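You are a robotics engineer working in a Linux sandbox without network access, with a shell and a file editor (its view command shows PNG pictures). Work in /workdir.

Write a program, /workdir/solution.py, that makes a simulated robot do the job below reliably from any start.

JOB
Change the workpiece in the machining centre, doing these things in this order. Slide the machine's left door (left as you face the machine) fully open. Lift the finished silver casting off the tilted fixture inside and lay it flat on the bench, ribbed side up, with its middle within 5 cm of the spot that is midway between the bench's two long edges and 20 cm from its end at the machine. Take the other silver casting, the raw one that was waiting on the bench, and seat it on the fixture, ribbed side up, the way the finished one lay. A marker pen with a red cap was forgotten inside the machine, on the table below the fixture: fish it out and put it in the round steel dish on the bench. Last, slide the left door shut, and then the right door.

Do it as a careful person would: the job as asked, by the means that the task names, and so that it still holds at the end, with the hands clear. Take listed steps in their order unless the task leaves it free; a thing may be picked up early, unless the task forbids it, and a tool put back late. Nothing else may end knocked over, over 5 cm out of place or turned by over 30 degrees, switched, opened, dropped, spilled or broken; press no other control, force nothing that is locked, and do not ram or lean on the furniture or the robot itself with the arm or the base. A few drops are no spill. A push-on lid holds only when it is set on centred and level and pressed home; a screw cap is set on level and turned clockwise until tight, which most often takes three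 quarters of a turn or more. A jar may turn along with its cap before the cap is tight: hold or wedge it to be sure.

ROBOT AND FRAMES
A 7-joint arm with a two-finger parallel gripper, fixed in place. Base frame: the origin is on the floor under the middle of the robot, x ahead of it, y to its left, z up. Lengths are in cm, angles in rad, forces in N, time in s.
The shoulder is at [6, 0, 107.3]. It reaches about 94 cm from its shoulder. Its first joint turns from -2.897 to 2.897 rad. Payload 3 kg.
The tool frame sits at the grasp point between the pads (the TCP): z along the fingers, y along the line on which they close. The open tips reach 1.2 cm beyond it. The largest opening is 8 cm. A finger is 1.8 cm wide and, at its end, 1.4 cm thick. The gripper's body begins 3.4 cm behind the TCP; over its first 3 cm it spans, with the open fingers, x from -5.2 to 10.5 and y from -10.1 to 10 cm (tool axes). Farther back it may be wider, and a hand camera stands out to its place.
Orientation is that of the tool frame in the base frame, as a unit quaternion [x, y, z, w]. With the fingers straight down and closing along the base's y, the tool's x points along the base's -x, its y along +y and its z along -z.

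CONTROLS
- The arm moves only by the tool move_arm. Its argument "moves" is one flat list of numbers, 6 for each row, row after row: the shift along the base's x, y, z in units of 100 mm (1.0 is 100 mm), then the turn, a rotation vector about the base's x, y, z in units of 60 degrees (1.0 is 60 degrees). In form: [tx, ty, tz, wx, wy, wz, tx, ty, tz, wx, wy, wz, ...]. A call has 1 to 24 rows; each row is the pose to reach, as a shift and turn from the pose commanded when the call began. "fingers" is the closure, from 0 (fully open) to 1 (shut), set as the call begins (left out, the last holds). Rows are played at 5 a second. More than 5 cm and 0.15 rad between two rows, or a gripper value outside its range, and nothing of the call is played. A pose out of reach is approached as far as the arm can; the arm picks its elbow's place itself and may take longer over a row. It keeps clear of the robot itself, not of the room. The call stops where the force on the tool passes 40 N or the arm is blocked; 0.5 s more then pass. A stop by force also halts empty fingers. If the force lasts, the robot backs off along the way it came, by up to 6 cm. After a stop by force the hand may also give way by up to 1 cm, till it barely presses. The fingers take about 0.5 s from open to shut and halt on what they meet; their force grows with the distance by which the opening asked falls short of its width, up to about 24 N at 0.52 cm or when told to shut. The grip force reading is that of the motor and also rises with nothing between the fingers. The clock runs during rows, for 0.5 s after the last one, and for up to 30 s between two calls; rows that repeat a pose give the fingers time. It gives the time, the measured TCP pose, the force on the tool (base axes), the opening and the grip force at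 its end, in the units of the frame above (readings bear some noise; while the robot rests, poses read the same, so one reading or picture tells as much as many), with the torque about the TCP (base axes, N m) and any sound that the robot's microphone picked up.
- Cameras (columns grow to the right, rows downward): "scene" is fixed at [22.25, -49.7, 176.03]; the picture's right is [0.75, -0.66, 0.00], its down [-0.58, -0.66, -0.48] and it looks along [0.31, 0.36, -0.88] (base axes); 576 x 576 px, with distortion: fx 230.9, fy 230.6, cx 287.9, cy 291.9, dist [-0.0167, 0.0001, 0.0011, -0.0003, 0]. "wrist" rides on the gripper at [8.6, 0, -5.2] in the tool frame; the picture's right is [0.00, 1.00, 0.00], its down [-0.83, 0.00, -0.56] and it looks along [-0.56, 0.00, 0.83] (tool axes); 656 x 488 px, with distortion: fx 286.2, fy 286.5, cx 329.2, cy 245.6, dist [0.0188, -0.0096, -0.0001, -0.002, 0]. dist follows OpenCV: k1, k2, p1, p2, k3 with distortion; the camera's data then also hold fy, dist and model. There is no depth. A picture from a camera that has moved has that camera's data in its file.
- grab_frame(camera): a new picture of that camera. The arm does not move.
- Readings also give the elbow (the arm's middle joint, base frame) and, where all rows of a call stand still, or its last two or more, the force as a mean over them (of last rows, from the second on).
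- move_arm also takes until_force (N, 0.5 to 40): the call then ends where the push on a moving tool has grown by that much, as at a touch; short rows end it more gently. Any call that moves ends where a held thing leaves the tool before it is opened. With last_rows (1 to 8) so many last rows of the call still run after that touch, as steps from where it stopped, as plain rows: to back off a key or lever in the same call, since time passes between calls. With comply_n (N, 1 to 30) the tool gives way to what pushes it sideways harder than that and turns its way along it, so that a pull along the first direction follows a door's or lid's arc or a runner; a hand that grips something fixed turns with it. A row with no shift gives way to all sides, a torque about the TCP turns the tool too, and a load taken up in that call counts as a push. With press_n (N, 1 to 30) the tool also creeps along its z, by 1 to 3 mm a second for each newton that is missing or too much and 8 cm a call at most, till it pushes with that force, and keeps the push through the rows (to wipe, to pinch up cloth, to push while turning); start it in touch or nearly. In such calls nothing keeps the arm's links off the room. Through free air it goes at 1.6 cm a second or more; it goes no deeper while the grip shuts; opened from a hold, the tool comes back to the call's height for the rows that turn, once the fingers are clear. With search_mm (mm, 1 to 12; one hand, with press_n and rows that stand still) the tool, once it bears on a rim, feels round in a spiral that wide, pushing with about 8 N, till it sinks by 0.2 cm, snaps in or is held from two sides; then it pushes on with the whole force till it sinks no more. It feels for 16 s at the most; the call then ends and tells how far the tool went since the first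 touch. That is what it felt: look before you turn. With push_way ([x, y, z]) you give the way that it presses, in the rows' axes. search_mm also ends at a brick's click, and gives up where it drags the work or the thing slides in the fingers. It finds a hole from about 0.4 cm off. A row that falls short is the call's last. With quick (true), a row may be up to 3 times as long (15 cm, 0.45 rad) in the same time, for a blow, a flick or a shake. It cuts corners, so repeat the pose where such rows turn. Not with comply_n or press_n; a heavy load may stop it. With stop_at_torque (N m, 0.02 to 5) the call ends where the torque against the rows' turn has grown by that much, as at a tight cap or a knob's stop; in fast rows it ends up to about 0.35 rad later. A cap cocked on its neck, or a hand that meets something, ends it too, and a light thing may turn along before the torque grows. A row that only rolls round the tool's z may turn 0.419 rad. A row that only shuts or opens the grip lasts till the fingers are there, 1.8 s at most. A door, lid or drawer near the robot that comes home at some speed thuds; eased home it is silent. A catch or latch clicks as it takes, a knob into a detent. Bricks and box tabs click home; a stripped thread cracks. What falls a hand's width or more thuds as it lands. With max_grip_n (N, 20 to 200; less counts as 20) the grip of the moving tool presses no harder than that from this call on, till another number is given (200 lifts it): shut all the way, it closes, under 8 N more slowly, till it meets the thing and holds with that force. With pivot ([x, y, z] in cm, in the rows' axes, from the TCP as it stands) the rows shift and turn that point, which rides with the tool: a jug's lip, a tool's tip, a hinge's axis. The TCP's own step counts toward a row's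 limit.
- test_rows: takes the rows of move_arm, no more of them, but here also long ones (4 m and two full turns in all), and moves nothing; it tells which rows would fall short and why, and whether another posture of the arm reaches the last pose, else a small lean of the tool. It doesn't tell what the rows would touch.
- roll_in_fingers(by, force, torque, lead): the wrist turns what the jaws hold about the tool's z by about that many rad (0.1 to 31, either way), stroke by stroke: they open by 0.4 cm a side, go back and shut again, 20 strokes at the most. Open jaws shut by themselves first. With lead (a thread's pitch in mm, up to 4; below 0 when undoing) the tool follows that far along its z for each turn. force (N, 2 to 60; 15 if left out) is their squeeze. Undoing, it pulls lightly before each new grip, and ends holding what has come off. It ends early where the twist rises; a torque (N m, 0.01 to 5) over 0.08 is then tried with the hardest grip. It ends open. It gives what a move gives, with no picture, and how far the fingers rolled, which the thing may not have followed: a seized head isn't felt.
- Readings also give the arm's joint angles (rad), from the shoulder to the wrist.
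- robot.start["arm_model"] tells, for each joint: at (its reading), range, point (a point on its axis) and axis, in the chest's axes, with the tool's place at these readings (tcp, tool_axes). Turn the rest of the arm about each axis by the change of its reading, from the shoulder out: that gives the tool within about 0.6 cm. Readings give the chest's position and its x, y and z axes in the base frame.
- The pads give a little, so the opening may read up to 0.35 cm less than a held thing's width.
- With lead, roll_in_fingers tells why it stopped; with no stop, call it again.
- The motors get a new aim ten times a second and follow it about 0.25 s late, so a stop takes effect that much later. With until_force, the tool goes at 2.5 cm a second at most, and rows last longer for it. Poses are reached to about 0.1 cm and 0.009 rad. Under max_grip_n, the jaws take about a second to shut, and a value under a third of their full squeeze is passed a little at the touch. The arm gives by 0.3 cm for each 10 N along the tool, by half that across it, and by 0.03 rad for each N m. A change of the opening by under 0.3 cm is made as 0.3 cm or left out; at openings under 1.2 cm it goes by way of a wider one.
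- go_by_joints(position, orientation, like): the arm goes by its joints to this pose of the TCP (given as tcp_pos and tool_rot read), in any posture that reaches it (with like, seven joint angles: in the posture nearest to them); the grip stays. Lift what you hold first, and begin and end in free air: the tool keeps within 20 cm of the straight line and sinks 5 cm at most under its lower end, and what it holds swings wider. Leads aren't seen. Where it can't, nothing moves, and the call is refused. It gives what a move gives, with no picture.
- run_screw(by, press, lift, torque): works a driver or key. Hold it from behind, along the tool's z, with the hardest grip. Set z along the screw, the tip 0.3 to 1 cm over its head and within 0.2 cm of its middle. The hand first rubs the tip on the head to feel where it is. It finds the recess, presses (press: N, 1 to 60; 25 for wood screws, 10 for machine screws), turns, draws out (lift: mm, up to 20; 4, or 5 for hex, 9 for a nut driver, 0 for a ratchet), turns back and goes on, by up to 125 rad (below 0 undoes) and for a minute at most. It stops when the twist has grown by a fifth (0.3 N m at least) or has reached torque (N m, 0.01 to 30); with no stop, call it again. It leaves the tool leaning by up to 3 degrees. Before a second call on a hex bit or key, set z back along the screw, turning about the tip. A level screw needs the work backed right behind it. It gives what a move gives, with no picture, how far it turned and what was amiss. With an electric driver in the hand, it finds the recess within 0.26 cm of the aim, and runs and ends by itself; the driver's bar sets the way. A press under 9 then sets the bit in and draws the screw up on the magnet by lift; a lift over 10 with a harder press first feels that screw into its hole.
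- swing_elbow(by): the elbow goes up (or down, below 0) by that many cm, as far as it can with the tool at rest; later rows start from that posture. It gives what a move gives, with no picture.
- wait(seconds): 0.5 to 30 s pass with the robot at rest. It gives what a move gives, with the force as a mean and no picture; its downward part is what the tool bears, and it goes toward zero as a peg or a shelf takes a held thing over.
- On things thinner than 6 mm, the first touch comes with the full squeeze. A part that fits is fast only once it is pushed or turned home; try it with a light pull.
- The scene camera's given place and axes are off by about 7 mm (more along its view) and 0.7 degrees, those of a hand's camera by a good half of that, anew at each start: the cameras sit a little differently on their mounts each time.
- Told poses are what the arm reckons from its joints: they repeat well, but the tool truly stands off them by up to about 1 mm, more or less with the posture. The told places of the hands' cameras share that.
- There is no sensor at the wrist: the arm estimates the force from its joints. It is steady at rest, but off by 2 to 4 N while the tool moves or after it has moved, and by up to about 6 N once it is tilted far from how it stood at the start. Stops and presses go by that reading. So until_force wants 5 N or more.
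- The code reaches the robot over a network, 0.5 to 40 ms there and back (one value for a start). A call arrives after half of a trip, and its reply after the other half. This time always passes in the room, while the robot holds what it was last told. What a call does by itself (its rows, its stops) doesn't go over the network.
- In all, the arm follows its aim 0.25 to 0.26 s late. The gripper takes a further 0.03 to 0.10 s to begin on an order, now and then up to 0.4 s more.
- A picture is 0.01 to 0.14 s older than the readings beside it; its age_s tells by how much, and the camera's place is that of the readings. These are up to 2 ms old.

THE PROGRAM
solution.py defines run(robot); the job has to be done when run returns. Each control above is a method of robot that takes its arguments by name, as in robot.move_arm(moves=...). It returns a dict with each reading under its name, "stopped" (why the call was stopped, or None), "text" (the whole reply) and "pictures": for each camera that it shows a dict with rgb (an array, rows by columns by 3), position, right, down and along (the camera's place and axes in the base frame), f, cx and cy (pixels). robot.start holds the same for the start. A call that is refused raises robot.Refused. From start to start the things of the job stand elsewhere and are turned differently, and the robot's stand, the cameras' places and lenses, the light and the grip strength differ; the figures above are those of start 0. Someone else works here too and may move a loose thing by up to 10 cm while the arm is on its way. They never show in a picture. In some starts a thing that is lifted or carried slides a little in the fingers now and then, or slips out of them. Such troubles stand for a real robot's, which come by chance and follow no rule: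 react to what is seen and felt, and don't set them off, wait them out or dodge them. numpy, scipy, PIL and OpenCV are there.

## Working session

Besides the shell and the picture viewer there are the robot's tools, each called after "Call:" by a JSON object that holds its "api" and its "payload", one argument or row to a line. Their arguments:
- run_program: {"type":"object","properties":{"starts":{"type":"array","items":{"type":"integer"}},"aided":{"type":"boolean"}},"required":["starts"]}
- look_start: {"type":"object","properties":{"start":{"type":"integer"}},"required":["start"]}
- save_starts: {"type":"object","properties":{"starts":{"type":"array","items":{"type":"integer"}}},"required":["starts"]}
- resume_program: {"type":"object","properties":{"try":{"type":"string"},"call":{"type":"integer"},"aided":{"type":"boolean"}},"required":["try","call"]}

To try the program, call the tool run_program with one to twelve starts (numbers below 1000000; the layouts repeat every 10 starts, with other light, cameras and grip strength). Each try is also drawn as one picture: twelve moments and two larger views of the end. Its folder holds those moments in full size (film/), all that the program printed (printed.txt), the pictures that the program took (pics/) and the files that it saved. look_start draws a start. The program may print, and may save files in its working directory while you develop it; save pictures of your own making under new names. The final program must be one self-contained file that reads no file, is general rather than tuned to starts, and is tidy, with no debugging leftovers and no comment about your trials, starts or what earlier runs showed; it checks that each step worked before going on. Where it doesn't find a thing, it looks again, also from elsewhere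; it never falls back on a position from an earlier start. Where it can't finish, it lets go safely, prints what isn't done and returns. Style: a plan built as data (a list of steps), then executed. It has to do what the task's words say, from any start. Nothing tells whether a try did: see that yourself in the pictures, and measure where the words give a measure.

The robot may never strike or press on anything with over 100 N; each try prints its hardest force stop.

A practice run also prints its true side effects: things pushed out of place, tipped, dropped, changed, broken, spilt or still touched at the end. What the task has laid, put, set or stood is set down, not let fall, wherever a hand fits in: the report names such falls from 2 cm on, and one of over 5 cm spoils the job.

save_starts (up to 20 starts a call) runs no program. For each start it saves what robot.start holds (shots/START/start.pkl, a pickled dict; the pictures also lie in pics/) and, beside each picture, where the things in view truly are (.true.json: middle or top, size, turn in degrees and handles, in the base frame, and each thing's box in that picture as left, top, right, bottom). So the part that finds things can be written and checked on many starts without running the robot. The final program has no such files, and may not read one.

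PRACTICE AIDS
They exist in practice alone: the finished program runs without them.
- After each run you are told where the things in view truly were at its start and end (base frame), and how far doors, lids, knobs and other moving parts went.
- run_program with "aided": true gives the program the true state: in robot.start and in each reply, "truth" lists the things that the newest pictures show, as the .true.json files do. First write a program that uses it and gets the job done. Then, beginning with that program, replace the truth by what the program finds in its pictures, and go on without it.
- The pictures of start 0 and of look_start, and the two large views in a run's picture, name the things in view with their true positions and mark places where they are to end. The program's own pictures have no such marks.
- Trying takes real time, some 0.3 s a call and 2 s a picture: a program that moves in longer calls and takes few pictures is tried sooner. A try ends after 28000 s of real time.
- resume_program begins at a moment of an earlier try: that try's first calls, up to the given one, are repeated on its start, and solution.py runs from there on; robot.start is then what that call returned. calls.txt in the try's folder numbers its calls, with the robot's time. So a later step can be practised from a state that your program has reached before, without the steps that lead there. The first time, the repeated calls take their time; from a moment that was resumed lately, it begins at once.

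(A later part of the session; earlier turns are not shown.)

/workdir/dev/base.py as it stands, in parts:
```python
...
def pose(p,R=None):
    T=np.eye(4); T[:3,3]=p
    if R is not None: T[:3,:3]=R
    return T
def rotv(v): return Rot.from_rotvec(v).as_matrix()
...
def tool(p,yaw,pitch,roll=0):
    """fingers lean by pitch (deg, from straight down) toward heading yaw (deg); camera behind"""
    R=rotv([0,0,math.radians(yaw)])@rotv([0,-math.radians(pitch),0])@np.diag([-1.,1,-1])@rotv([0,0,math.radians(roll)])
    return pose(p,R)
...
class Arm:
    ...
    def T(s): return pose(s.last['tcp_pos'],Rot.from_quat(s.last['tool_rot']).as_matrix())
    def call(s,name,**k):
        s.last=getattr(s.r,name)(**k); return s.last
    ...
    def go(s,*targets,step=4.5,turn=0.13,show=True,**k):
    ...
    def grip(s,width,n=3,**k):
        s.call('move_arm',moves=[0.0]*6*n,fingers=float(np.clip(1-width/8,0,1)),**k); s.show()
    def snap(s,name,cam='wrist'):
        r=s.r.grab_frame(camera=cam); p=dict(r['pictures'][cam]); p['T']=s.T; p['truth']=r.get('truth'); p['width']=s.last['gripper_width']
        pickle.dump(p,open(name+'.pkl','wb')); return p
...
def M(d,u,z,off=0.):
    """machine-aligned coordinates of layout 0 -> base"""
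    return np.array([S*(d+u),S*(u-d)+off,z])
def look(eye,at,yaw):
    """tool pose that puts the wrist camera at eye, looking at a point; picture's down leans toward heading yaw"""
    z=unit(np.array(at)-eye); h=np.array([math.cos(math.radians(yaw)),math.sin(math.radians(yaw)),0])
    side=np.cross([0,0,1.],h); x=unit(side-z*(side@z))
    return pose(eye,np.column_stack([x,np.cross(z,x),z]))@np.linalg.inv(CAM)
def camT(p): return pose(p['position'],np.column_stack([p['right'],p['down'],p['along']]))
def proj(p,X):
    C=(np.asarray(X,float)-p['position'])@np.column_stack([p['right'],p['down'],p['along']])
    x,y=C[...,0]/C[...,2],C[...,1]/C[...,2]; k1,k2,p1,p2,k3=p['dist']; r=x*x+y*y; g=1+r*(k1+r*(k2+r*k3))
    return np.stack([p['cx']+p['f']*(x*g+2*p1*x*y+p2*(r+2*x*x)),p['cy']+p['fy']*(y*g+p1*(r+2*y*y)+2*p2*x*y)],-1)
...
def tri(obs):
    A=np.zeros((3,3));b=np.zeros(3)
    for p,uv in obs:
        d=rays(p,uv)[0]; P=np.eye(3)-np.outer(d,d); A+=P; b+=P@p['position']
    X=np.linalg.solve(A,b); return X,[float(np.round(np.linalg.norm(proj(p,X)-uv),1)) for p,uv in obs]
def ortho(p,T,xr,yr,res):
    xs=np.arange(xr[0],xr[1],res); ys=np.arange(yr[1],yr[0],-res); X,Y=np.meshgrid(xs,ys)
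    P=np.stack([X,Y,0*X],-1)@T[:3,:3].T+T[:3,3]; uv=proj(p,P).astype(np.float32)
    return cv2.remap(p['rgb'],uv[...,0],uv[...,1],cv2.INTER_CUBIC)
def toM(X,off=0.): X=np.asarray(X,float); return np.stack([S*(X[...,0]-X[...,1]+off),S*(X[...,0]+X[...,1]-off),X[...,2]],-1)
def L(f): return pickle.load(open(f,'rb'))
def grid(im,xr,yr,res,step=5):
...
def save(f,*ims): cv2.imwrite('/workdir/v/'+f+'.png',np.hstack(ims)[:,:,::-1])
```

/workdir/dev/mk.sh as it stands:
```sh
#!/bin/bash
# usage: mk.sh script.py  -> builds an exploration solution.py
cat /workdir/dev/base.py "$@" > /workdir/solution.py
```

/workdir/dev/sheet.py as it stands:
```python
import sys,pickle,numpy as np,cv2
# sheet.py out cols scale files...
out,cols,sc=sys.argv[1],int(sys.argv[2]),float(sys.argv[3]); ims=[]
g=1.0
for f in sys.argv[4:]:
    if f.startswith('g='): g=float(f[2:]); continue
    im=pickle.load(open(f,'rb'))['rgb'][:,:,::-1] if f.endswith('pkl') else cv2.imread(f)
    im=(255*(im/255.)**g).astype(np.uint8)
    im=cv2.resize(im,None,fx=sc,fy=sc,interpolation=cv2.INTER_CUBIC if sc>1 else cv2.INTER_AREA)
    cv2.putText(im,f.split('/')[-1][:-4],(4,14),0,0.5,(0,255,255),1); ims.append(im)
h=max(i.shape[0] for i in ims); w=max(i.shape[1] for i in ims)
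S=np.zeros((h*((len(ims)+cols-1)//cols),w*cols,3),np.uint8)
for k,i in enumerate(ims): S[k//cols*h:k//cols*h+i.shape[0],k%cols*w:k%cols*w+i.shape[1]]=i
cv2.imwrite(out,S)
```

View /workdir/v/a.png

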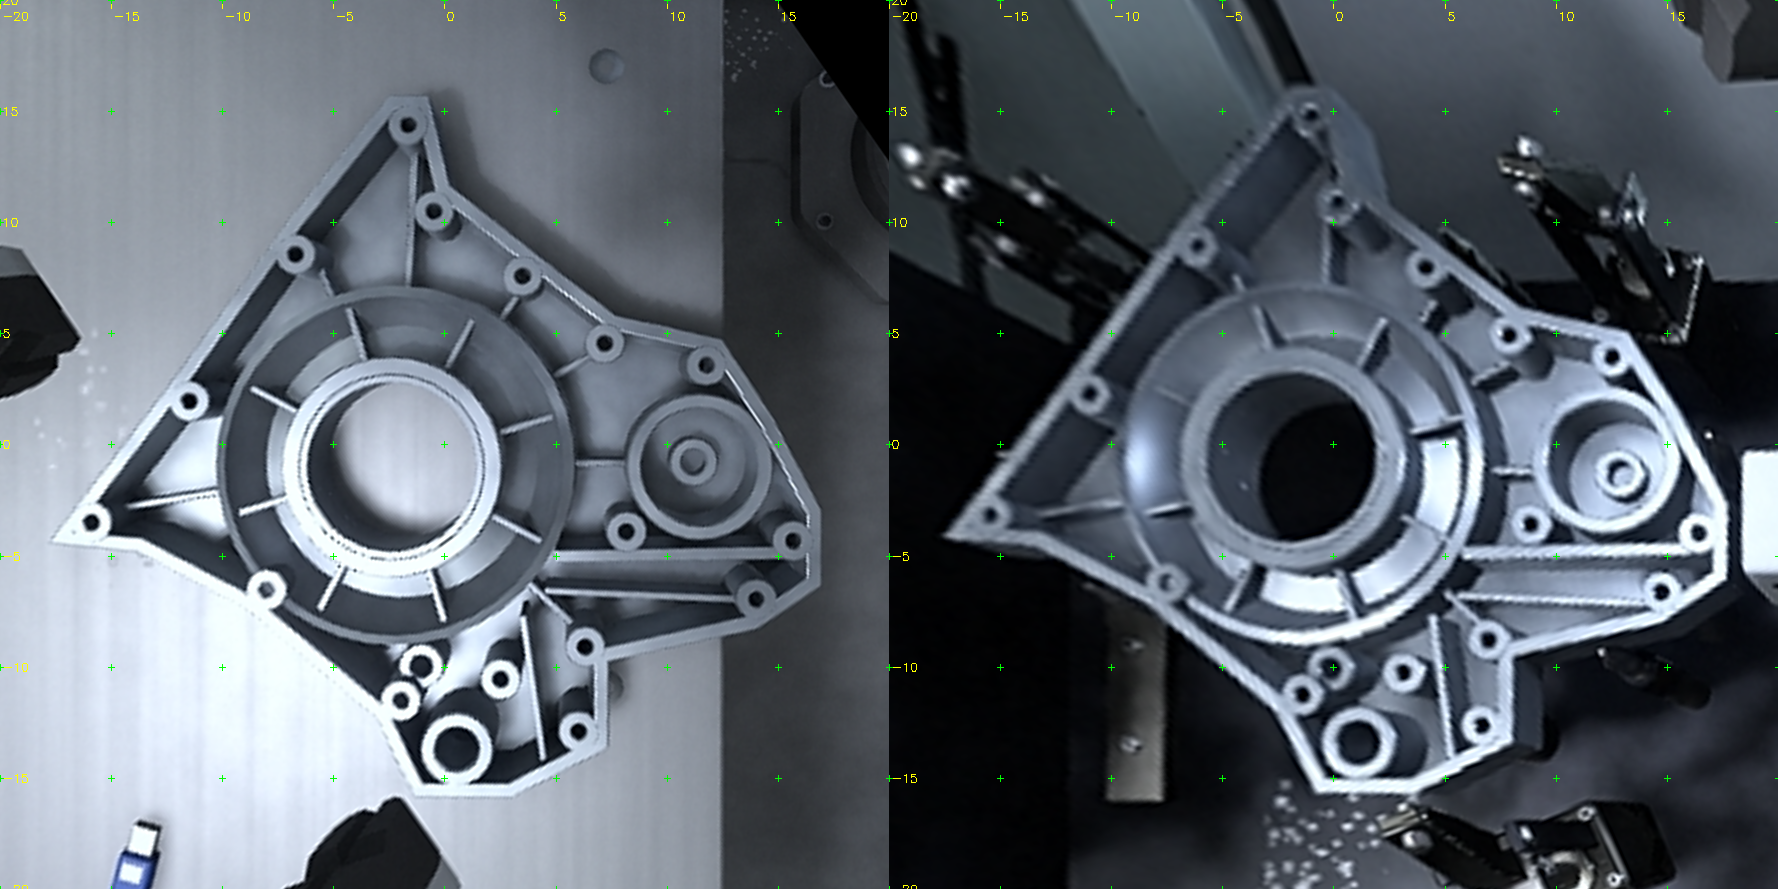

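```bash
cd /workdir/dev; cat > t3.py <<'EOF'
from base import *
np.set_printoptions(precision=2,suppress=True,linewidth=150)
R='../runs/003_start0/'
P={n:L(R+n+'.pkl') for n in 'h1 h2 h3 h4 c1 c2 b1 b2 b3'.split()}
o={'h1':(0,0),'h2':(656,0),'h3':(1312,0),'h4':(0,488),'c1':(656,488),'c2':(1312,488),'b1':(0,976),'b2':(656,976),'b3':(1312,976)}
def t(name,**k):
    X,e=tri([(P[n],np.array(v)-o[n]) for n,v in k.items()]); print(name,toM(X),e)
t('handle top bend',h1=(379,328),h2=(962,330),h3=(1683,322),c1=(1237,685))
t('handle low bend',h1=(344,179),h2=(990,176),h3=(1639,184),c1=(1165,503))
t('handle top foot',h1=(371,368),h2=(988,370),h3=(1648,349),c1=(1168,712))
t('door corner',h1=(299,112),h2=(989,122),h3=(1566,88))
t('door corner front',h1=(305,112),h2=(997,119),h3=(1576,85))
t('rhandle top',h4=(284,800),h2=(656,292))
t('tool tip',c1=(1000,829),c2=(1666,888))
t('nozzle',c1=(918,864),c2=(1559,955))
t('pen tip',c1=(996,571),c2=(1667,570),h3=(1536,204))
t('hole0',b1=(348,1184),b2=(888,1188),b3=(1517,1164))
t('hole1',b1=(406,1256),b2=(950,1309),b3=(1587,1353))
t('hole2',b1=(484,1134),b2=(1099,1162),b3=(1774,1160))
t('housing corner',h1=(127,215),h4=(466,694),h2=(869,254))
t('housing top',h1=(24,360),h4=(364,820),h2=(688,378))
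t('pendant corner',h4=(238,561),h2=(700,193))
EOF
python3 t3.py
cat > e2.py <<'EOF'
def run(robot):
    a=Arm(robot)
    a.go(tool(M(22,13,145),-45,0))
    a.go(tool(M(15,25,145),20,0))
    C=np.array([19.1,70.1,74])
    a.go(look(C+[0,-25,35],C,90))
    for i,(eye,yaw) in enumerate([((0,-22,26),90),((12,-18,24),125),((-14,-18,24),55),((-3,-12,24),75),((-12,-5,24),20),((8,-9,24),140)]):
        a.go(look(C+eye,C+[0,0,3],yaw)); a.snap('b%d'%i)
    B=C+rotv([0,0,math.radians(-135)])@[-2.2,-1,0]
    for i,(eye,yaw) in enumerate([((0,-16,15),90),((-13,-10,15),40),((-6,-9,16),60)]):
        a.go(look(B+eye,B,yaw)); a.snap('d%d'%i)
    a.go(look(C+[0,-25,35],C,90))
EOF
./mk.sh e2.py
```

```text
handle top bend [ 33.77  26.41 139.37] [3.8, 2.1, 1.6, 6.1]
handle low bend [ 33.44  26.58 118.25] [0.4, 0.5, 0.3, 1.7]
handle top foot [ 39.33  26.53 139.57] [4.6, 3.6, 1.3, 4.0]
door corner [39.01 21.24 80.12] [2.8, 2.1, 4.7]
door corner front [38.73 22.95 78.93] [0.2, 0.5, 0.6]
rhandle top [ 37.51 -34.56 129.18] [43.5, 36.7]
tool tip [ 84.74  31.49 146.37] [1.2, 1.9]
nozzle [ 75.54  11.35 151.82] [0.6, 1.3]
pen tip [64.25 25.13 92.86] [2.3, 0.8, 1.5]
hole0 [-21.31  65.26  73.64] [1.0, 1.9, 2.5]
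hole1 [-39.09  77.97  75.64] [2.9, 1.4, 3.9]
hole2 [-45.15  47.73  69.79] [6.2, 9.3, 0.5]
housing corner [ 49.89  -9.27 106.01] [3.1, 3.6, 0.8]
housing top [ 46.86 -20.14 133.86] [140.6, 49.8, 44.1]
pendant corner [ 21.28 -39.27 103.02] [38.2, 35.7]
```

Call:
{"api": "run_program", "payload": {
  "starts": [0],
  "aided": true
}}

```text
start 0: the program ran to its end; ended at 28 s after 22 calls; force stops 0; side effects: cover doesn't lie flat; picture: runs/004_start0/film.png
truly, at the start (base frame, cm): left machine door middle [62.4, 6.0, 145.3], slid to 0.0 (shut 0.0, open 44.8); timing cover casting middle [78.7, -37.9, 125.5], turned -135.0 degrees; robot bench top [36.4, 105.0, 72.0], turned -135.0 degrees; raw timing cover middle [19.1, 70.1, 73.5], turned -135.0 degrees; fixture seat top [79.3, -38.6, 124.3], turned -135.0 degrees; marker pen middle [57.6, -32.3, 92.9], turned 45.0 degrees; chip dish middle [47.4, 34.6, 74.1], turned -135.0 degrees; right machine door middle [-8.3, -64.7, 145.3], slid to 44.8 (shut 0.0, open 44.8); front fixture clamp middle [61.1, -30.6, 117.7], turned to 72.0 degrees (shut 0.0, open 72.0)
truly, at the end (base frame, cm): left machine door middle [62.4, 6.0, 145.3], slid to 0.0 (shut 0.0, open 44.8); timing cover casting middle [78.7, -37.9, 125.5], turned -135.0 degrees; robot bench top [36.4, 105.0, 72.0], turned -135.0 degrees; raw timing cover middle [19.1, 70.1, 73.5], turned -135.0 degrees; fixture seat top [79.3, -38.6, 124.3], turned -135.0 degrees; marker pen middle [57.6, -32.3, 92.9], turned 45.0 degrees; chip dish middle [47.4, 34.6, 74.1], turned -135.0 degrees; right machine door middle [-8.3, -64.7, 145.3], slid to 44.8 (shut 0.0, open 44.8)
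truly, parts that move: left machine door slides from 0 (shut) to 448 (open) mm: 0 at the start, 0 to 0 on the way, 0 at the end; right machine door slides from 0 (shut) to 448 (open) mm: 448 at the start, 448 to 448 on the way, 448 at the end; front fixture clamp turns from 0 (shut) to 72 (open) degrees: 72 at the start, 72 to 72 on the way, 72 at the end
t=1.9 [24.69, -6.32, 144.96] F [1.4, 1.1, -0.2] M [0.11, 0.17, -0.01] w 8.01 0.0 q [-0.454, -0.74, 0.045, 1.674, 0.031, 2.203, 0.389] err 0.08 0.009  
t=4.2 [28.28, 7.04, 145.03] F [-0.7, -0.1, -0.6] M [0.25, -0.26, 0.12] w 8.01 0.1 q [-0.037, -0.663, 0.138, 1.623, 0.101, 2.18, -0.23] err 0.04 0.014  
t=7.8 [19.18, 53.8, 103.98] F [-0.7, 0.3, -1.4] M [0.27, -0.22, 0.19] w 8.01 0.0 q [0.03, 0.159, 1.333, 2.105, -0.176, 0.986, -0.108] err 0.09 0.008  
t=8.8 [19.03, 57.5, 96.41] F [1.1, 0.8, 0.6] M [0.4, 0.13, -0.06] w 8.01 0.1 q [0.3, 0.386, 1.066, 2.149, -0.471, 0.689, 0.086] err 0.14 0.003  
t=10.3 [25.8, 59.88, 94.59] F [-0.2, 0.6, -0.7] M [0.21, -0.11, 0.29] w 8.01 0.0 q [0.225, 0.656, 1.086, 1.969, -0.585, 0.782, -0.586] err 0.09 0.005  
t=12.8 [10.84, 59.76, 94.93] F [1.7, 0.9, -0.6] M [0.34, 0.08, 0.19] w 8.01 0.0 q [0.75, 0.335, 0.782, 2.121, -0.62, 0.684, 1.025] err 0.05 0.011  
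t=14.2 [18.15, 66.13, 92.26] F [1.5, -0.6, -1.2] M [0.25, 0.04, -0.01] w 8.01 0.0 q [0.759, 0.735, 0.784, 1.609, -0.543, 1.101, 0.374] err 0.04 0.009  
t=16.3 [14.97, 68.19, 92.47] F [0.5, 0.5, -0.4] M [0.22, 0.03, 0.11] w 8.01 0.0 q [0.906, 0.688, 0.644, 1.609, -0.415, 0.995, 1.309] err 0.09 0.003  
t=20.2 [21.28, 66.74, 92.14] F [0.9, -0.1, 0.1] M [0.37, 0.1, 0.09] w 8.01 0.0 q [0.654, 0.801, 0.904, 1.616, -0.803, 1.098, -0.602] err 0.10 0.007  
t=22.1 [19.97, 65.87, 85.77] F [-0.4, -0.3, -0.4] M [0.53, 0.01, 0.21] w 8.01 0.0 q [0.66, 0.763, 0.744, 1.847, -0.768, 0.606, 0.257] err 0.06 0.009  
t=24.1 [14.4, 68.36, 85.91] F [0.2, 0.1, -0.8] M [0.2, -0.06, 0.17] w 8.01 0.1 q [1.037, 0.709, 0.497, 1.73, -0.757, 0.747, 1.285] err 0.09 0.005  
t=25.4 [18.46, 70.58, 84.79] F [-0.3, -0.9, -0.9] M [0.42, 0.01, 0.14] w 8.01 0.0 q [0.934, 0.909, 0.62, 1.443, -0.611, 0.995, 0.688] err 0.08 0.005  
t=27.9 [19.34, 53.9, 104.01] F [-1.5, -0.1, -0.7] M [0.15, -0.3, 0.15] w 8.01 0.1 q [0.192, 0.098, 1.157, 2.107, -0.11, 0.972, -0.166] err 0.25 0.008
```

```bash
cd /workdir/dev; cat > t2.py <<'EOF'
from base import *
R='../runs/004_start0/'
ims=[]
for n in ['d0','d1','d2']:
    im=L(R+n+'.pkl')['rgb'][80:380,170:490]; ims.append(cv2.resize(im,None,fx=2,fy=2,interpolation=cv2.INTER_CUBIC)[::-1,::-1])
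a=np.hstack(ims)
ims=[]
for n in ['b0','b1','b3']:
    im=L(R+n+'.pkl')['rgb'][60:360,170:490]; ims.append(cv2.resize(im,None,fx=2,fy=2,interpolation=cv2.INTER_CUBIC)[::-1,::-1])
save('a',np.vstack([a,np.hstack(ims)]))
EOF
python3 t2.py
```

```text
(no output)
```

View /workdir/v/a.png

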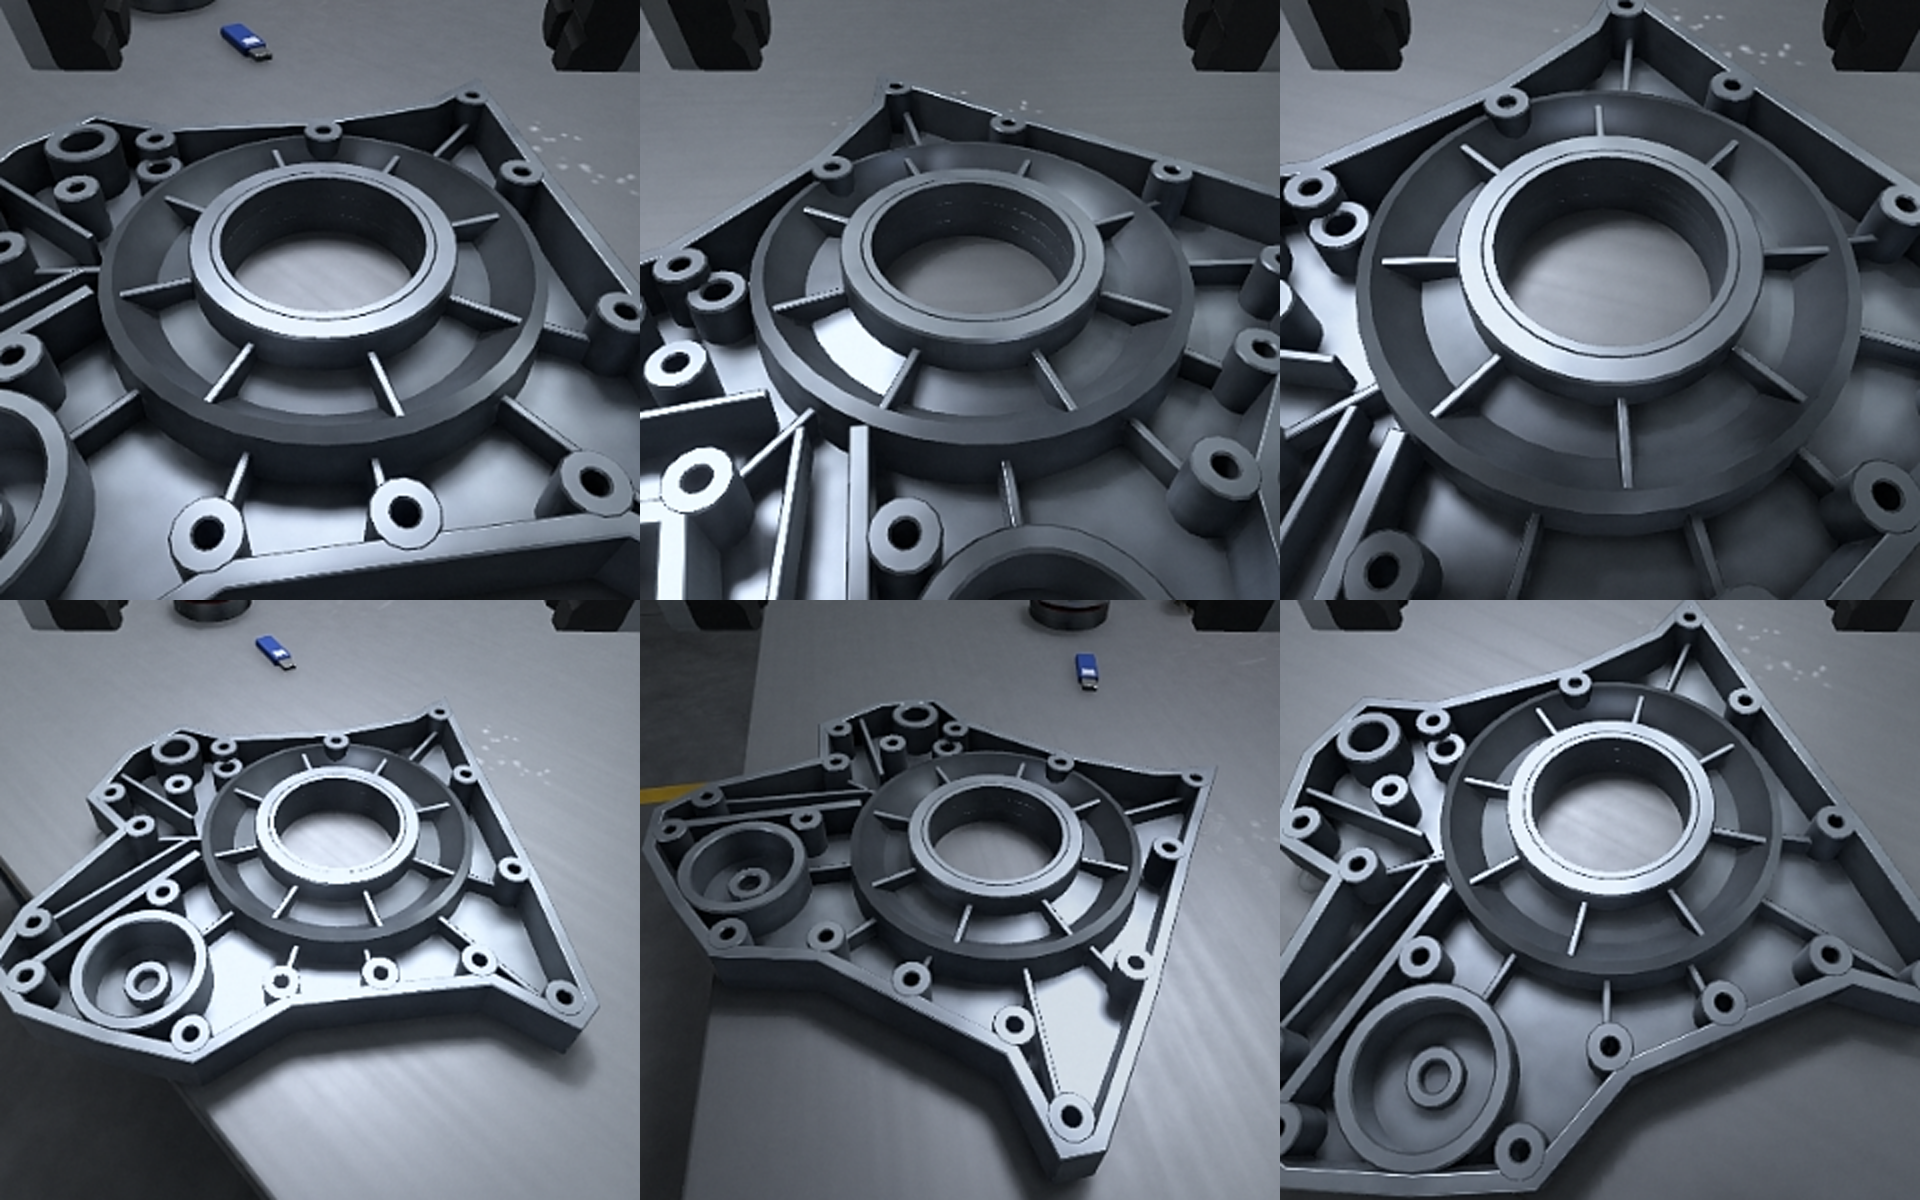

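```bash
cd /workdir/dev; cat > t4.py <<'EOF'
from base import *
from scipy.optimize import least_squares
np.set_printoptions(precision=2,suppress=True,linewidth=150)
pix=[(408,124),(434,211),(522,274),(604,343),(706,365),(792,540),(756,598),(585,646),(578,731),(500,679),(400,699),(421,664),(266,589),(92,522),(189,401),(296,254),(625,531)]
H=np.array([[-20+x*.045,20-y*.045,1.5] for x,y in pix])
T0=pose([19.1,70.1,73.5],rotv([0,0,math.radians(-135)]))
P=[L('../runs/004_start0/'+n+'.pkl') for n in 'b0 b1 b2 b3 b4 b5 d0 d1 d2'.split()]+[L('../runs/003_start0/'+n+'.pkl') for n in 'b1 b2 b3'.split()]
# initial: push along the rays of b3 to z=74.4
p=P[-1]; W=H@T0[:3,:3].T+T0[:3,3]; W=p['position']+(W-p['position'])*((74.4-p['position'][2])/(75-p['position'][2])); H=(W-T0[:3,3])@T0[:3,:3]
def corr(p,x):
    C=camT(p)@pose(x[:3],rotv(x[3:6])); q=dict(p); q['position']=C[:3,3]; q['right'],q['down'],q['along']=C[:3,:3].T; return q
res=0.04
g=np.arange(-18,19)*res; rr=np.hypot(*np.meshgrid(g,g)); tpl=cv2.GaussianBlur((rr>0.37).astype(np.float32),(0,0),1.5); mask=(rr<0.72).astype(np.float32)
x=np.zeros(6)
for it,sr in enumerate([0.7,0.5,0.3,0.2]):
    obs=[]
    for i,p in enumerate(P):
        q=corr(p,x)
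        for j,h in enumerate(H):
            uv=proj(q,T0[:3,:3]@h+T0[:3,3])
            if not(15<uv[0]<640 and 15<uv[1]<335): continue
            n=int(sr/res)+18; gg=np.arange(-n,n+1)*res; X,Y=np.meshgrid(gg,gg)
            u=proj(q,(np.stack([X,Y,0*X],-1)+h)@T0[:3,:3].T+T0[:3,3]).astype(np.float32)
            im=cv2.remap(p['rgb'].mean(2).astype(np.float32),u[...,0],u[...,1],cv2.INTER_CUBIC)
            s=cv2.matchTemplate(im,tpl,cv2.TM_CCOEFF_NORMED,mask=mask); _,v,_,(c,r)=cv2.minMaxLoc(s)
            if v>0.75: obs.append((i,j,u[r+18,c+18],v))
    def f(z):
        Q=[corr(p,z[:6]) for p in P]; Hh=z[6:].reshape(-1,3)@T0[:3,:3].T+T0[:3,3]; U=[proj(q,Hh) for q in Q]
        return np.concatenate([U[i][j]-uv for i,j,uv,v in obs])
    s=least_squares(f,np.r_[x,H.ravel()],loss='soft_l1',f_scale=0.5); x=s.x[:6]; H=s.x[6:].reshape(-1,3)
    print(len(obs),np.sqrt(np.mean(s.fun**2)),x[:3],np.degrees(x[3:]))
print(H, np.bincount([o[1] for o in obs]))
r=s.fun.reshape(-1,2); I=np.array([o[0] for o in obs])
for i in range(len(P)): print(i,(I==i).sum(),r[I==i].mean(0),r[I==i].std(0))
pickle.dump((x,H),open('cal0.pkl','wb'))
EOF
python3 t4.py
```

```text
162 0.2808762361058107 [ 0.31 -0.58 -0.74] [-0.14 -0.15 -0.14]
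180 0.20598706932126387 [ 0.32 -0.57 -0.75] [-0.12 -0.13 -0.13]
179 0.2110549941406772 [ 0.33 -0.57 -0.76] [-0.12 -0.15 -0.14]
179 0.2244852634725839 [ 0.31 -0.58 -0.72] [-0.13 -0.11 -0.14]
[[  -1.23   14.82    1.26]
 [  -0.03   10.83    1.26]
 [   4.07    7.83    1.26]
 [   7.88    4.74    1.28]
 [  12.58    3.74    1.27]
 [  16.59   -4.39    1.23]
 [  14.89   -7.06    1.28]
 [   7.     -9.27    1.29]
 [   6.7   -13.2     1.27]
 [   3.09  -10.78    1.28]
 [  -1.53  -11.8     1.28]
 [ 177.62 3461.66 1445.97]
 [  -7.74   -6.68    1.29]
 [ -15.86   -3.6     1.26]
 [ -11.36    2.03    1.26]
 [  -6.43    8.83    1.28]
 [   8.9    -3.96    1.27]] [12 12 12 12 11  9 10 12 11 12 12  0 11  8 11 12 12]
0 16 [-0.02  0.02] [0.14 0.12]
1 16 [ 0.25 -0.07] [0.15 0.11]
2 16 [ 0.04 -0.05] [0.1  0.11]
3 15 [-0.15 -0.55] [0.18 0.15]
4 15 [-0.04  0.06] [0.17 0.13]
5 15 [-0.12  0.01] [0.2  0.17]
6 16 [-0.08  0.15] [0.24 0.26]
7 13 [0.13 0.18] [0.18 0.22]
8 11 [-0.05 -0.18] [0.18 0.16]
9 16 [-0.09  0.06] [0.06 0.09]
10 16 [0.04 0.02] [0.09 0.09]
11 14 [0.18 0.24] [0.17 0.12]
```

```bash
cd /workdir/dev; cat >> base.py <<'EOF'
def corr(p,x):
    C=camT(p)@pose(x[:3],rotv(x[3:6])); q=dict(p); q['position']=C[:3,3]; q['right'],q['down'],q['along']=C[:3,:3].T; return q
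EOF
cat > t2.py <<'EOF'
from base import *
x,H=L('cal0.pkl')
P=[corr(L('../runs/004_start0/'+n+'.pkl'),x) for n in 'b0 b1 b2 b3 b4 b5 d0 d1 d2'.split()]+[corr(L('../runs/003_start0/'+n+'.pkl'),x) for n in 'b1 b2 b3'.split()]
T0=pose([19.1,70.1,73.5],rotv([0,0,math.radians(-135)]))
xr=(-19,19);yr=(-18,18);res=0.04
# plane sweep on edge images -> heights
sel=[0,1,2,3,4,5,8,10,11]
zs=np.arange(-1.8,1.9,0.1); cost=[]
for z in zs:
    O=np.array([ortho(P[i],T0@pose([0,0,z]),xr,yr,res).mean(2) for i in sel]).astype(np.float32)
    O=np.log(O+10); G=np.array([np.hypot(cv2.Sobel(cv2.GaussianBlur(o,(0,0),1),-1,1,0),cv2.Sobel(cv2.GaussianBlur(o,(0,0),1),-1,0,1)) for o in O])
    G/=np.array([cv2.GaussianBlur(g,(0,0),8)+0.05 for g in G])
    cost.append(cv2.GaussianBlur(np.sort(G,0)[1:4].mean(0),(0,0),1.5))
cost=np.array(cost); Z=zs[cost.argmax(0)]; C=cost.max(0)
col=cv2.applyColorMap(((Z+1.8)/3.6*255).astype(np.uint8),cv2.COLORMAP_TURBO)[:,:,::-1]*(C>1.05)[...,None]
for k,z in enumerate(np.arange(-1.5,1.8,0.5)):
    c=cv2.applyColorMap(np.uint8([[(z+1.8)/3.6*255]]),cv2.COLORMAP_TURBO)[0,0,::-1]; col[40+k*22:60+k*22,860:890]=c
col=np.ascontiguousarray(col.astype(np.uint8))
for k,z in enumerate(np.arange(-1.5,1.8,0.5)): cv2.putText(col,'%.1f'%z,(895,55+k*22),0,0.5,(255,255,255))
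m=np.mean([ortho(P[i],T0@pose([0,0,1.2]),xr,yr,res) for i in sel],0).astype(np.uint8)
save('a',grid(m,xr,yr,res),grid(col,xr,yr,res))
X,Y=np.meshgrid(np.arange(xr[0],xr[1],res),np.arange(yr[1],yr[0],-res)); r=np.hypot(X+1.9,Y+1.0)
for a in np.arange(3.6,8.8,0.2):
    k=(r>a)&(r<a+.2); s=cost[:,k].mean(1); print('%.1f z=%.1f %.2f'%(a,zs[s.argmax()],s.max()),end=' | ')
EOF
python3 t2.py
```

```text
3.6 z=1.6 0.62 | 3.8 z=1.4 1.10 | 4.0 z=1.2 0.73 | 4.2 z=1.5 0.62 | 4.4 z=-1.8 0.32 | 4.6 z=-1.6 0.33 | 4.8 z=1.5 0.71 | 5.0 z=1.4 1.17 | 5.2 z=1.2 0.48 | 5.4 z=1.0 0.41 | 5.6 z=0.8 0.41 | 5.8 z=0.7 0.43 | 6.0 z=0.5 0.45 | 6.2 z=0.3 0.40 | 6.4 z=-0.4 0.60 | 6.6 z=-0.5 0.67 | 6.8 z=0.6 0.33 | 7.0 z=0.6 0.33 | 7.2 z=0.6 0.34 | 7.4 z=1.7 0.37 | 7.6 z=1.3 0.44 | 7.8 z=1.1 0.62 | 8.0 z=1.2 0.36 | 8.2 z=1.0 0.74 | 8.4 z=0.9 0.87 | 8.6 z=0.6 0.46 | 8.8 z=0.2 0.43 | 
```

View /workdir/v/a.png

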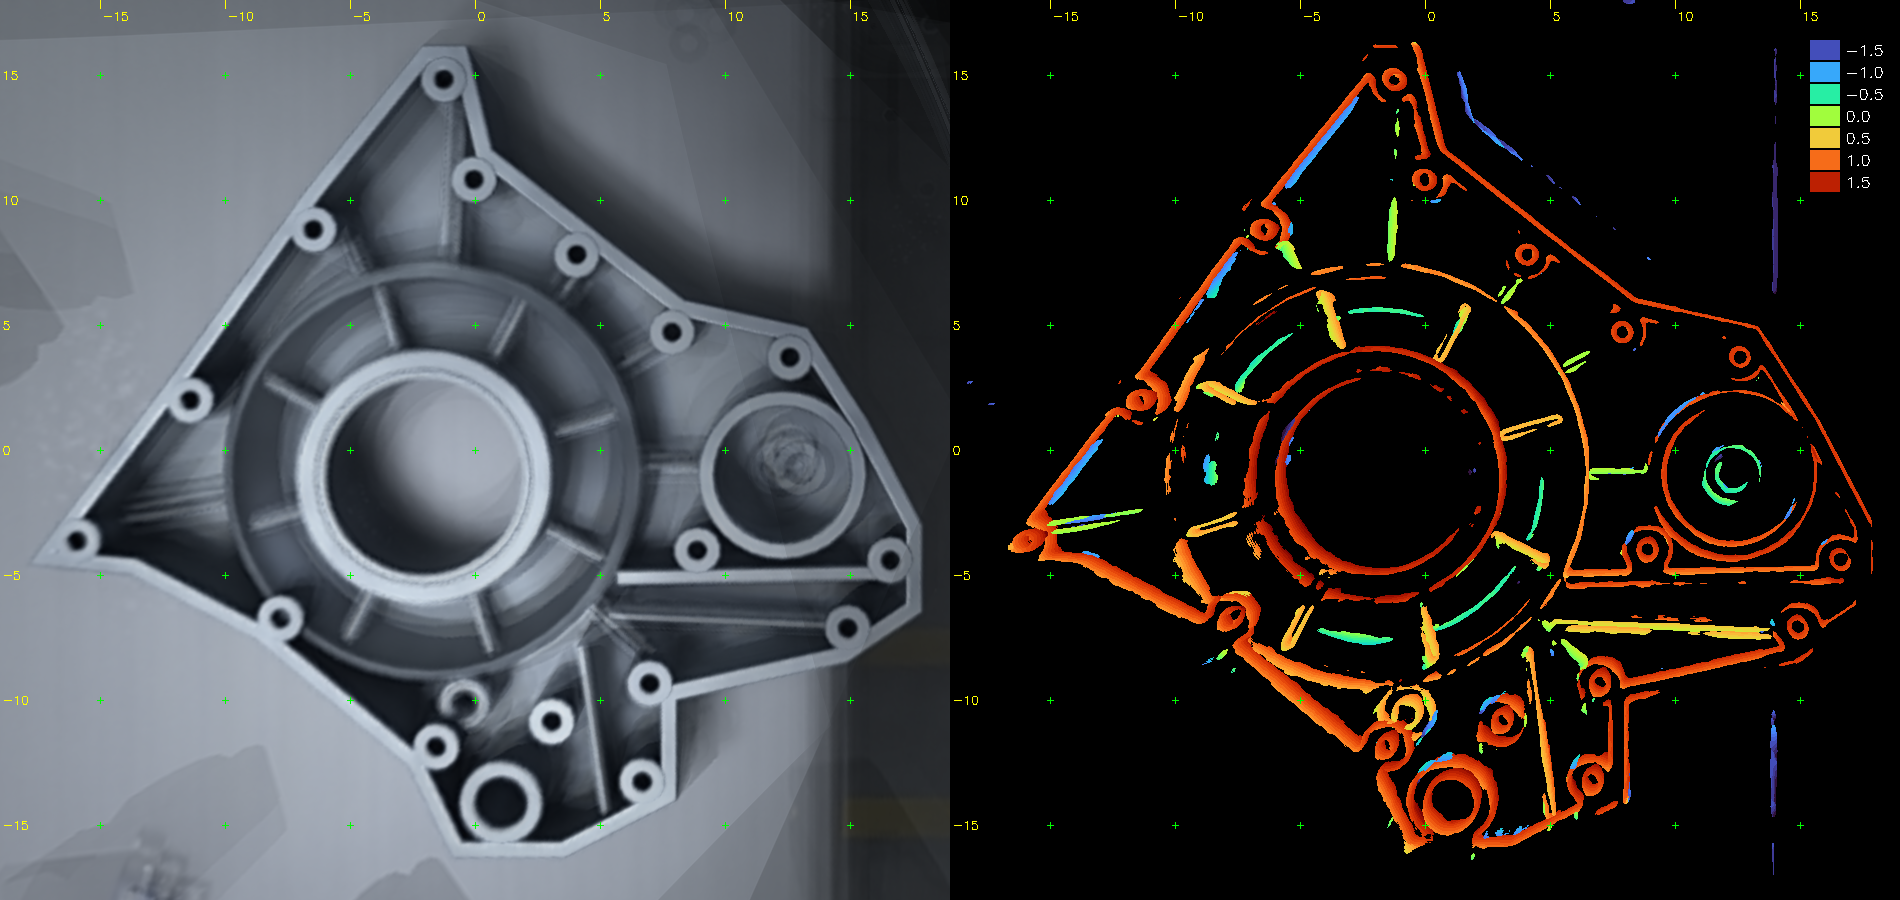

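```bash
cd /workdir/dev; cat > e3.py <<'EOF'
def run(robot):
    a=Arm(robot)
    a.go(tool(M(22,13,145),-45,0))
    g=tool(M(33.2,26.8,136),-45,50)
    back=lambda T,s: T@pose([0,0,-s])
    a.go(back(g,10)); a.snap('g0')
    a.go(g,step=2,until_force=10); a.snap('g1')
    a.grip(0,4); a.snap('g2'); a.snap('s0','scene')
    for u in (30,40,50,60,68):
        a.go(tool(M(33.2,u,136),-45+(u-26.8)*0.5,50),step=2)
    a.go(tool(M(33.2,75,136),-45+21,50),step=0.5,until_force=12); a.snap('g3'); a.snap('s1','scene')
    print(toM(a.T[:3,3]))
    a.go(pose(M(0,-0.3,0))@a.T)
    a.grip(8,3); a.go(back(a.T,10))
    a.go(tool(M(25,25,145),-45,20)); a.snap('g4')
    C=M(82.4,28.8,125.5)
    for i,(eye,at,yaw) in enumerate([((35,25,150),(82,28,128),-45),((45,45,148),(82,28,128),-60),((45,5,148),(82,28,128),-25),((52,25,145),(82,28,128),-45),((45,25,135),(82,28,130),-45),((40,25,135),(80,28,150),-45),
         ((40,25,135),(66,22,100),-45),((42,42,135),(66,22,100),-65),((42,8,135),(66,22,100),-30),((42,22,120),(66,22,100),-45),((42,40,120),(66,22,100),-70),((42,12,120),(66,22,100),-35)]):
        a.go(look(M(*eye),M(*at),yaw)); a.call('wait',seconds=0.5); a.snap('c%d'%i)
    a.go(tool(M(35,25,145),-45,20))
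EOF
./mk.sh e3.py
```

```text
(no output)
```

Call:
{"api": "run_program", "payload": {
  "starts": [0],
  "aided": true
}}

```text
start 0: the program ran to its end; ended at 65 s after 58 calls; force stops 0; side effects: cover doesn't lie flat; picture: runs/005_start0/film.png
truly, at the start (base frame, cm): left machine door middle [62.4, 6.0, 145.3], slid to 0.0 (shut 0.0, open 44.8); timing cover casting middle [78.7, -37.9, 125.5], turned -135.0 degrees; robot bench top [36.4, 105.0, 72.0], turned -135.0 degrees; raw timing cover middle [19.1, 70.1, 73.5], turned -135.0 degrees; fixture seat top [79.3, -38.6, 124.3], turned -135.0 degrees; marker pen middle [57.6, -32.3, 92.9], turned 45.0 degrees; chip dish middle [47.4, 34.6, 74.1], turned -135.0 degrees; right machine door middle [-8.3, -64.7, 145.3], slid to 44.8 (shut 0.0, open 44.8); front fixture clamp middle [61.1, -30.6, 117.7], turned to 72.0 degrees (shut 0.0, open 72.0)
truly, at the end (base frame, cm): left machine door middle [92.0, 35.7, 145.3], slid to 41.88 (shut 0.0, open 44.8); timing cover casting middle [78.7, -37.9, 125.5], turned -135.0 degrees; robot bench top [36.4, 105.0, 72.0], turned -135.0 degrees; raw timing cover middle [19.1, 70.1, 73.5], turned -135.0 degrees; fixture seat top [79.3, -38.6, 124.3], turned -135.0 degrees; marker pen middle [57.6, -32.3, 92.9], turned 45.0 degrees; chip dish middle [47.4, 34.6, 74.1], turned -135.0 degrees; right machine door middle [-8.3, -64.7, 145.3], slid to 44.8 (shut 0.0, open 44.8); front fixture clamp middle [61.1, -30.6, 117.7], turned to 72.0 degrees (shut 0.0, open 72.0)
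truly, parts that move: left machine door slides from 0 (shut) to 448 (open) mm: 0 at the start, 0 to 421.8 on the way, 418.8 at the end; right machine door slides from 0 (shut) to 448 (open) mm: 448 at the start, 448 to 448 on the way, 448 at the end; front fixture clamp turns from 0 (shut) to 72 (open) degrees: 72 at the start, 72 to 72 on the way, 72 at the end; front piston rod slides from 0 (shut) to 13 (open) mm: 13.3 at the start, 13.3 to 13.3 on the way, 13.3 at the end; spindle turns from 0 (shut) to 360 (open) degrees: 0 at the start, 0 to 0 on the way, 0 at the end; left fixture clamp turns from 0 (shut) to 72 (open) degrees: 72 at the start, 72 to 72 on the way, 72 at the end; right fixture clamp turns from 0 (shut) to 72 (open) degrees: 72 at the start, 72 to 72 on the way, 72 at the end; left piston rod slides from 0 (shut) to 13 (open) mm: 13.3 at the start, 13.3 to 13.3 on the way, 13.3 at the end
q [0.005, 0.244, 0.609, 1.314, -0.911, 1.19, 1.145] err 0.04 0.007  
t=22.4 [72.09, 24.98, 136.08] F [0.4, 2.3, -0.7] M [0.09, -0.12, 0.02] w 8.01 0.0 q [0.007, 0.244, 0.609, 1.312, -0.911, 1.19, 1.145]   
t=23.5 [64.77, 28.09, 142.55] F [-1.0, 0.4, -0.3] M [0.17, -0.26, 0.36] w 8.01 0.1 q [0.066, 0.136, 0.644, 1.274, -0.86, 1.349, 1.122] err 0.32 0.003  
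t=26.1 [35.41, 0.02, 144.96] F [1.1, 0.0, 0.0] M [0.18, -0.01, 0.17] w 8.01 0.0 q [-0.054, -0.698, 0.12, 1.77, -0.182, 1.82, 0.771] err 0.07 0.007  
t=27.8 [49.95, -13.85, 149.99] F [-1.4, 0.3, -1.2] M [0.03, -0.26, 0.2] w 8.01 0.0 q [-0.101, -0.326, -0.063, 1.45, -0.283, 1.552, 0.513] err 0.10 0.009  
t=31.2 [63.34, -10.18, 148.18] F [-0.9, -0.6, -0.9] M [0.25, -0.06, 0.2] w 8.01 0.0 q [0.017, 0.489, 0.017, 0.344, -0.55, 2.028, 0.777] err 4.20 0.112  
t=35.6 [45.11, -30.94, 147.92] F [-0.7, 0.9, 2.0] M [0.15, -0.14, 0.09] w 8.01 0.1 q [-0.393, -0.262, -0.305, 1.443, 0.209, 1.48, -0.387] err 0.09 0.002  
t=38.9 [62.0, -25.61, 144.32] F [0.7, 0.7, 0.3] M [0.01, 0.15, 0.11] w 8.01 0.0 q [-0.311, 0.106, -0.096, 1.108, -0.089, 1.475, 0.305] err 0.17 0.002  
t=42.1 [56.86, -20.43, 137.9] F [0.5, 0.3, 0.7] M [0.31, -0.1, 0.14] w 8.01 0.0 q [-0.312, -0.4, -0.01, 2.014, -0.41, 0.764, 0.569] err 0.08 0.002  
t=44.6 [51.42, -15.08, 142.05] F [0.4, -0.1, -1.5] M [0.09, -0.19, 0.13] w 8.01 0.1 q [-0.59, -0.7, 0.195, 2.323, -0.848, 0.328, 0.997] err 0.10 0.006  
t=48.1 [51.7, -17.27, 130.28] F [0.1, 0.2, 0.2] M [0.15, -0.08, 0.1] w 8.01 0.1 q [-0.281, -0.192, -0.042, 1.695, -0.082, 1.628, 0.496] err 0.10 0.005  
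t=50.6 [61.33, -8.99, 130.8] F [0.8, 0.3, -0.4] M [0.19, 0.14, 0.01] w 8.01 0.0 q [-0.173, 0.161, 0.099, 1.237, -0.199, 1.861, 1.154] err 0.09 0.006  
t=53.7 [43.7, -27.17, 130.49] F [1.5, 0.7, 0.6] M [0.25, 0.16, 0.0] w 8.01 0.1 q [-0.349, -0.291, -0.276, 1.785, 0.065, 1.6, -0.188] err 0.10 0.004  
t=56.1 [52.05, -20.97, 117.46] F [-1.2, 0.3, 0.5] M [0.15, -0.16, 0.12] w 8.01 0.0 q [-0.37, -0.323, -0.024, 2.227, -0.134, 0.983, 0.456] err 0.11 0.005  
t=58.6 [59.85, -11.08, 118.32] F [-1.6, -1.1, -1.3] M [0.22, -0.06, 0.14] w 8.01 0.0 q [-0.354, -0.063, 0.274, 1.887, -0.393, 1.321, 1.365] err 0.11 0.008  
t=61.8 [47.01, -25.51, 117.81] F [-0.8, 1.6, -0.2] M [-0.06, -0.24, 0.01] w 8.01 0.1 q [-0.293, -0.436, -0.269, 2.323, 0.024, 0.932, -0.073] err 0.10 0.006  
t=64.9 [42.41, -7.05, 145.0] F [0.0, 0.1, -1.7] M [0.12, -0.16, 0.12] w 8.01 0.2 q [-0.354, -0.536, 0.162, 1.674, -0.103, 1.705, 0.55] err 0.03 0.006
```

```bash
cd /workdir/runs/005_start0; head -12 printed.txt; python3 ../../dev/sheet.py ../../v/a.png 3 1 g=0.6 g0.pkl g2.pkl g4.pkl c0.pkl c3.pkl c5.pkl c6.pkl c7.pkl c8.pkl c9.pkl c10.pkl c11.pkl
```

```text
t=1.9 [24.69, -6.32, 144.96] F [1.4, 1.1, -0.2] M [0.11, 0.17, -0.01] w 8.01 0.0 q [-0.454, -0.74, 0.045, 1.674, 0.031, 2.203, 0.389] err 0.08 0.009  
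t=4.4 [37.12, 0.87, 142.49] F [0.4, -0.6, -0.9] M [0.08, -0.19, 0.19] w 8.01 0.1 q [-0.066, -0.949, 0.239, 2.187, -0.469, 1.333, 0.892] err 0.13 0.010  
t=8.9 [42.35, -4.52, 135.94] F [-0.1, 1.7, 0.3] M [0.29, -0.02, 0.05] w 8.01 0.0 q [-0.099, -0.908, 0.143, 2.372, -0.548, 1.075, 0.923] err 0.10 0.004  
t=10.7 [42.38, -4.49, 135.94] F [1.7, 2.5, 0.2] M [0.14, -0.01, 0.11] w 2.2 24.2 q [-0.099, -0.906, 0.143, 2.372, -0.548, 1.075, 0.923]   
t=11.6 [44.62, -2.23, 135.96] F [-3.1, 2.5, -0.4] M [0.07, -0.28, 0.04] w 2.2 24.1 q [-0.101, -0.838, 0.187, 2.328, -0.541, 1.059, 0.956] err 0.09 0.006  
t=13.3 [51.7, 4.75, 135.98] F [-6.7, 0.6, -0.5] M [0.17, -0.3, 0.08] w 2.2 23.8 q [-0.11, -0.614, 0.305, 2.162, -0.541, 1.019, 1.028] err 0.09 0.007  
t=15.1 [58.85, 11.78, 135.99] F [-7.1, -1.8, -1.1] M [-0.05, -0.32, -0.05] w 2.2 23.5 q [-0.129, -0.368, 0.428, 1.95, -0.593, 1.007, 1.08] err 0.10 0.008  
t=16.9 [65.94, 18.85, 136.02] F [-2.7, -5.4, -1.1] M [0.38, -0.5, 0.25] w 2.2 23.7 q [-0.119, -0.066, 0.56, 1.653, -0.74, 1.082, 1.15] err 0.11 0.003  
t=18.4 [71.63, 24.51, 136.02] F [-0.7, -3.0, -0.9] M [-0.15, -0.18, -0.07] w 2.2 24.3 q [-0.009, 0.223, 0.613, 1.339, -0.901, 1.189, 1.15] err 0.12 0.003  
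t=19.7 [72.35, 25.23, 136.02] F [8.0, 5.3, 0.6] M [0.25, 0.05, -0.01] w 2.2 24.1 q [0.016, 0.26, 0.609, 1.292, -0.922, 1.206, 1.148] err 6.00 0.004 stopped in row 4: the force on the tool changed by as much as was asked; the commanded pose now lies on the row's line, as far along as the tool got 
[ 33.31887153  68.99947971 136.02      ]
t=20.4 [72.17, 25.04, 136.02] F [10.2, 4.5, 3.3] M [0.26, 0.3, 0.06] w 2.2 24.0 q [0.005, 0.244, 0.609, 1.314, -0.911, 1.19, 1.145] err 0.04 0.007  
```

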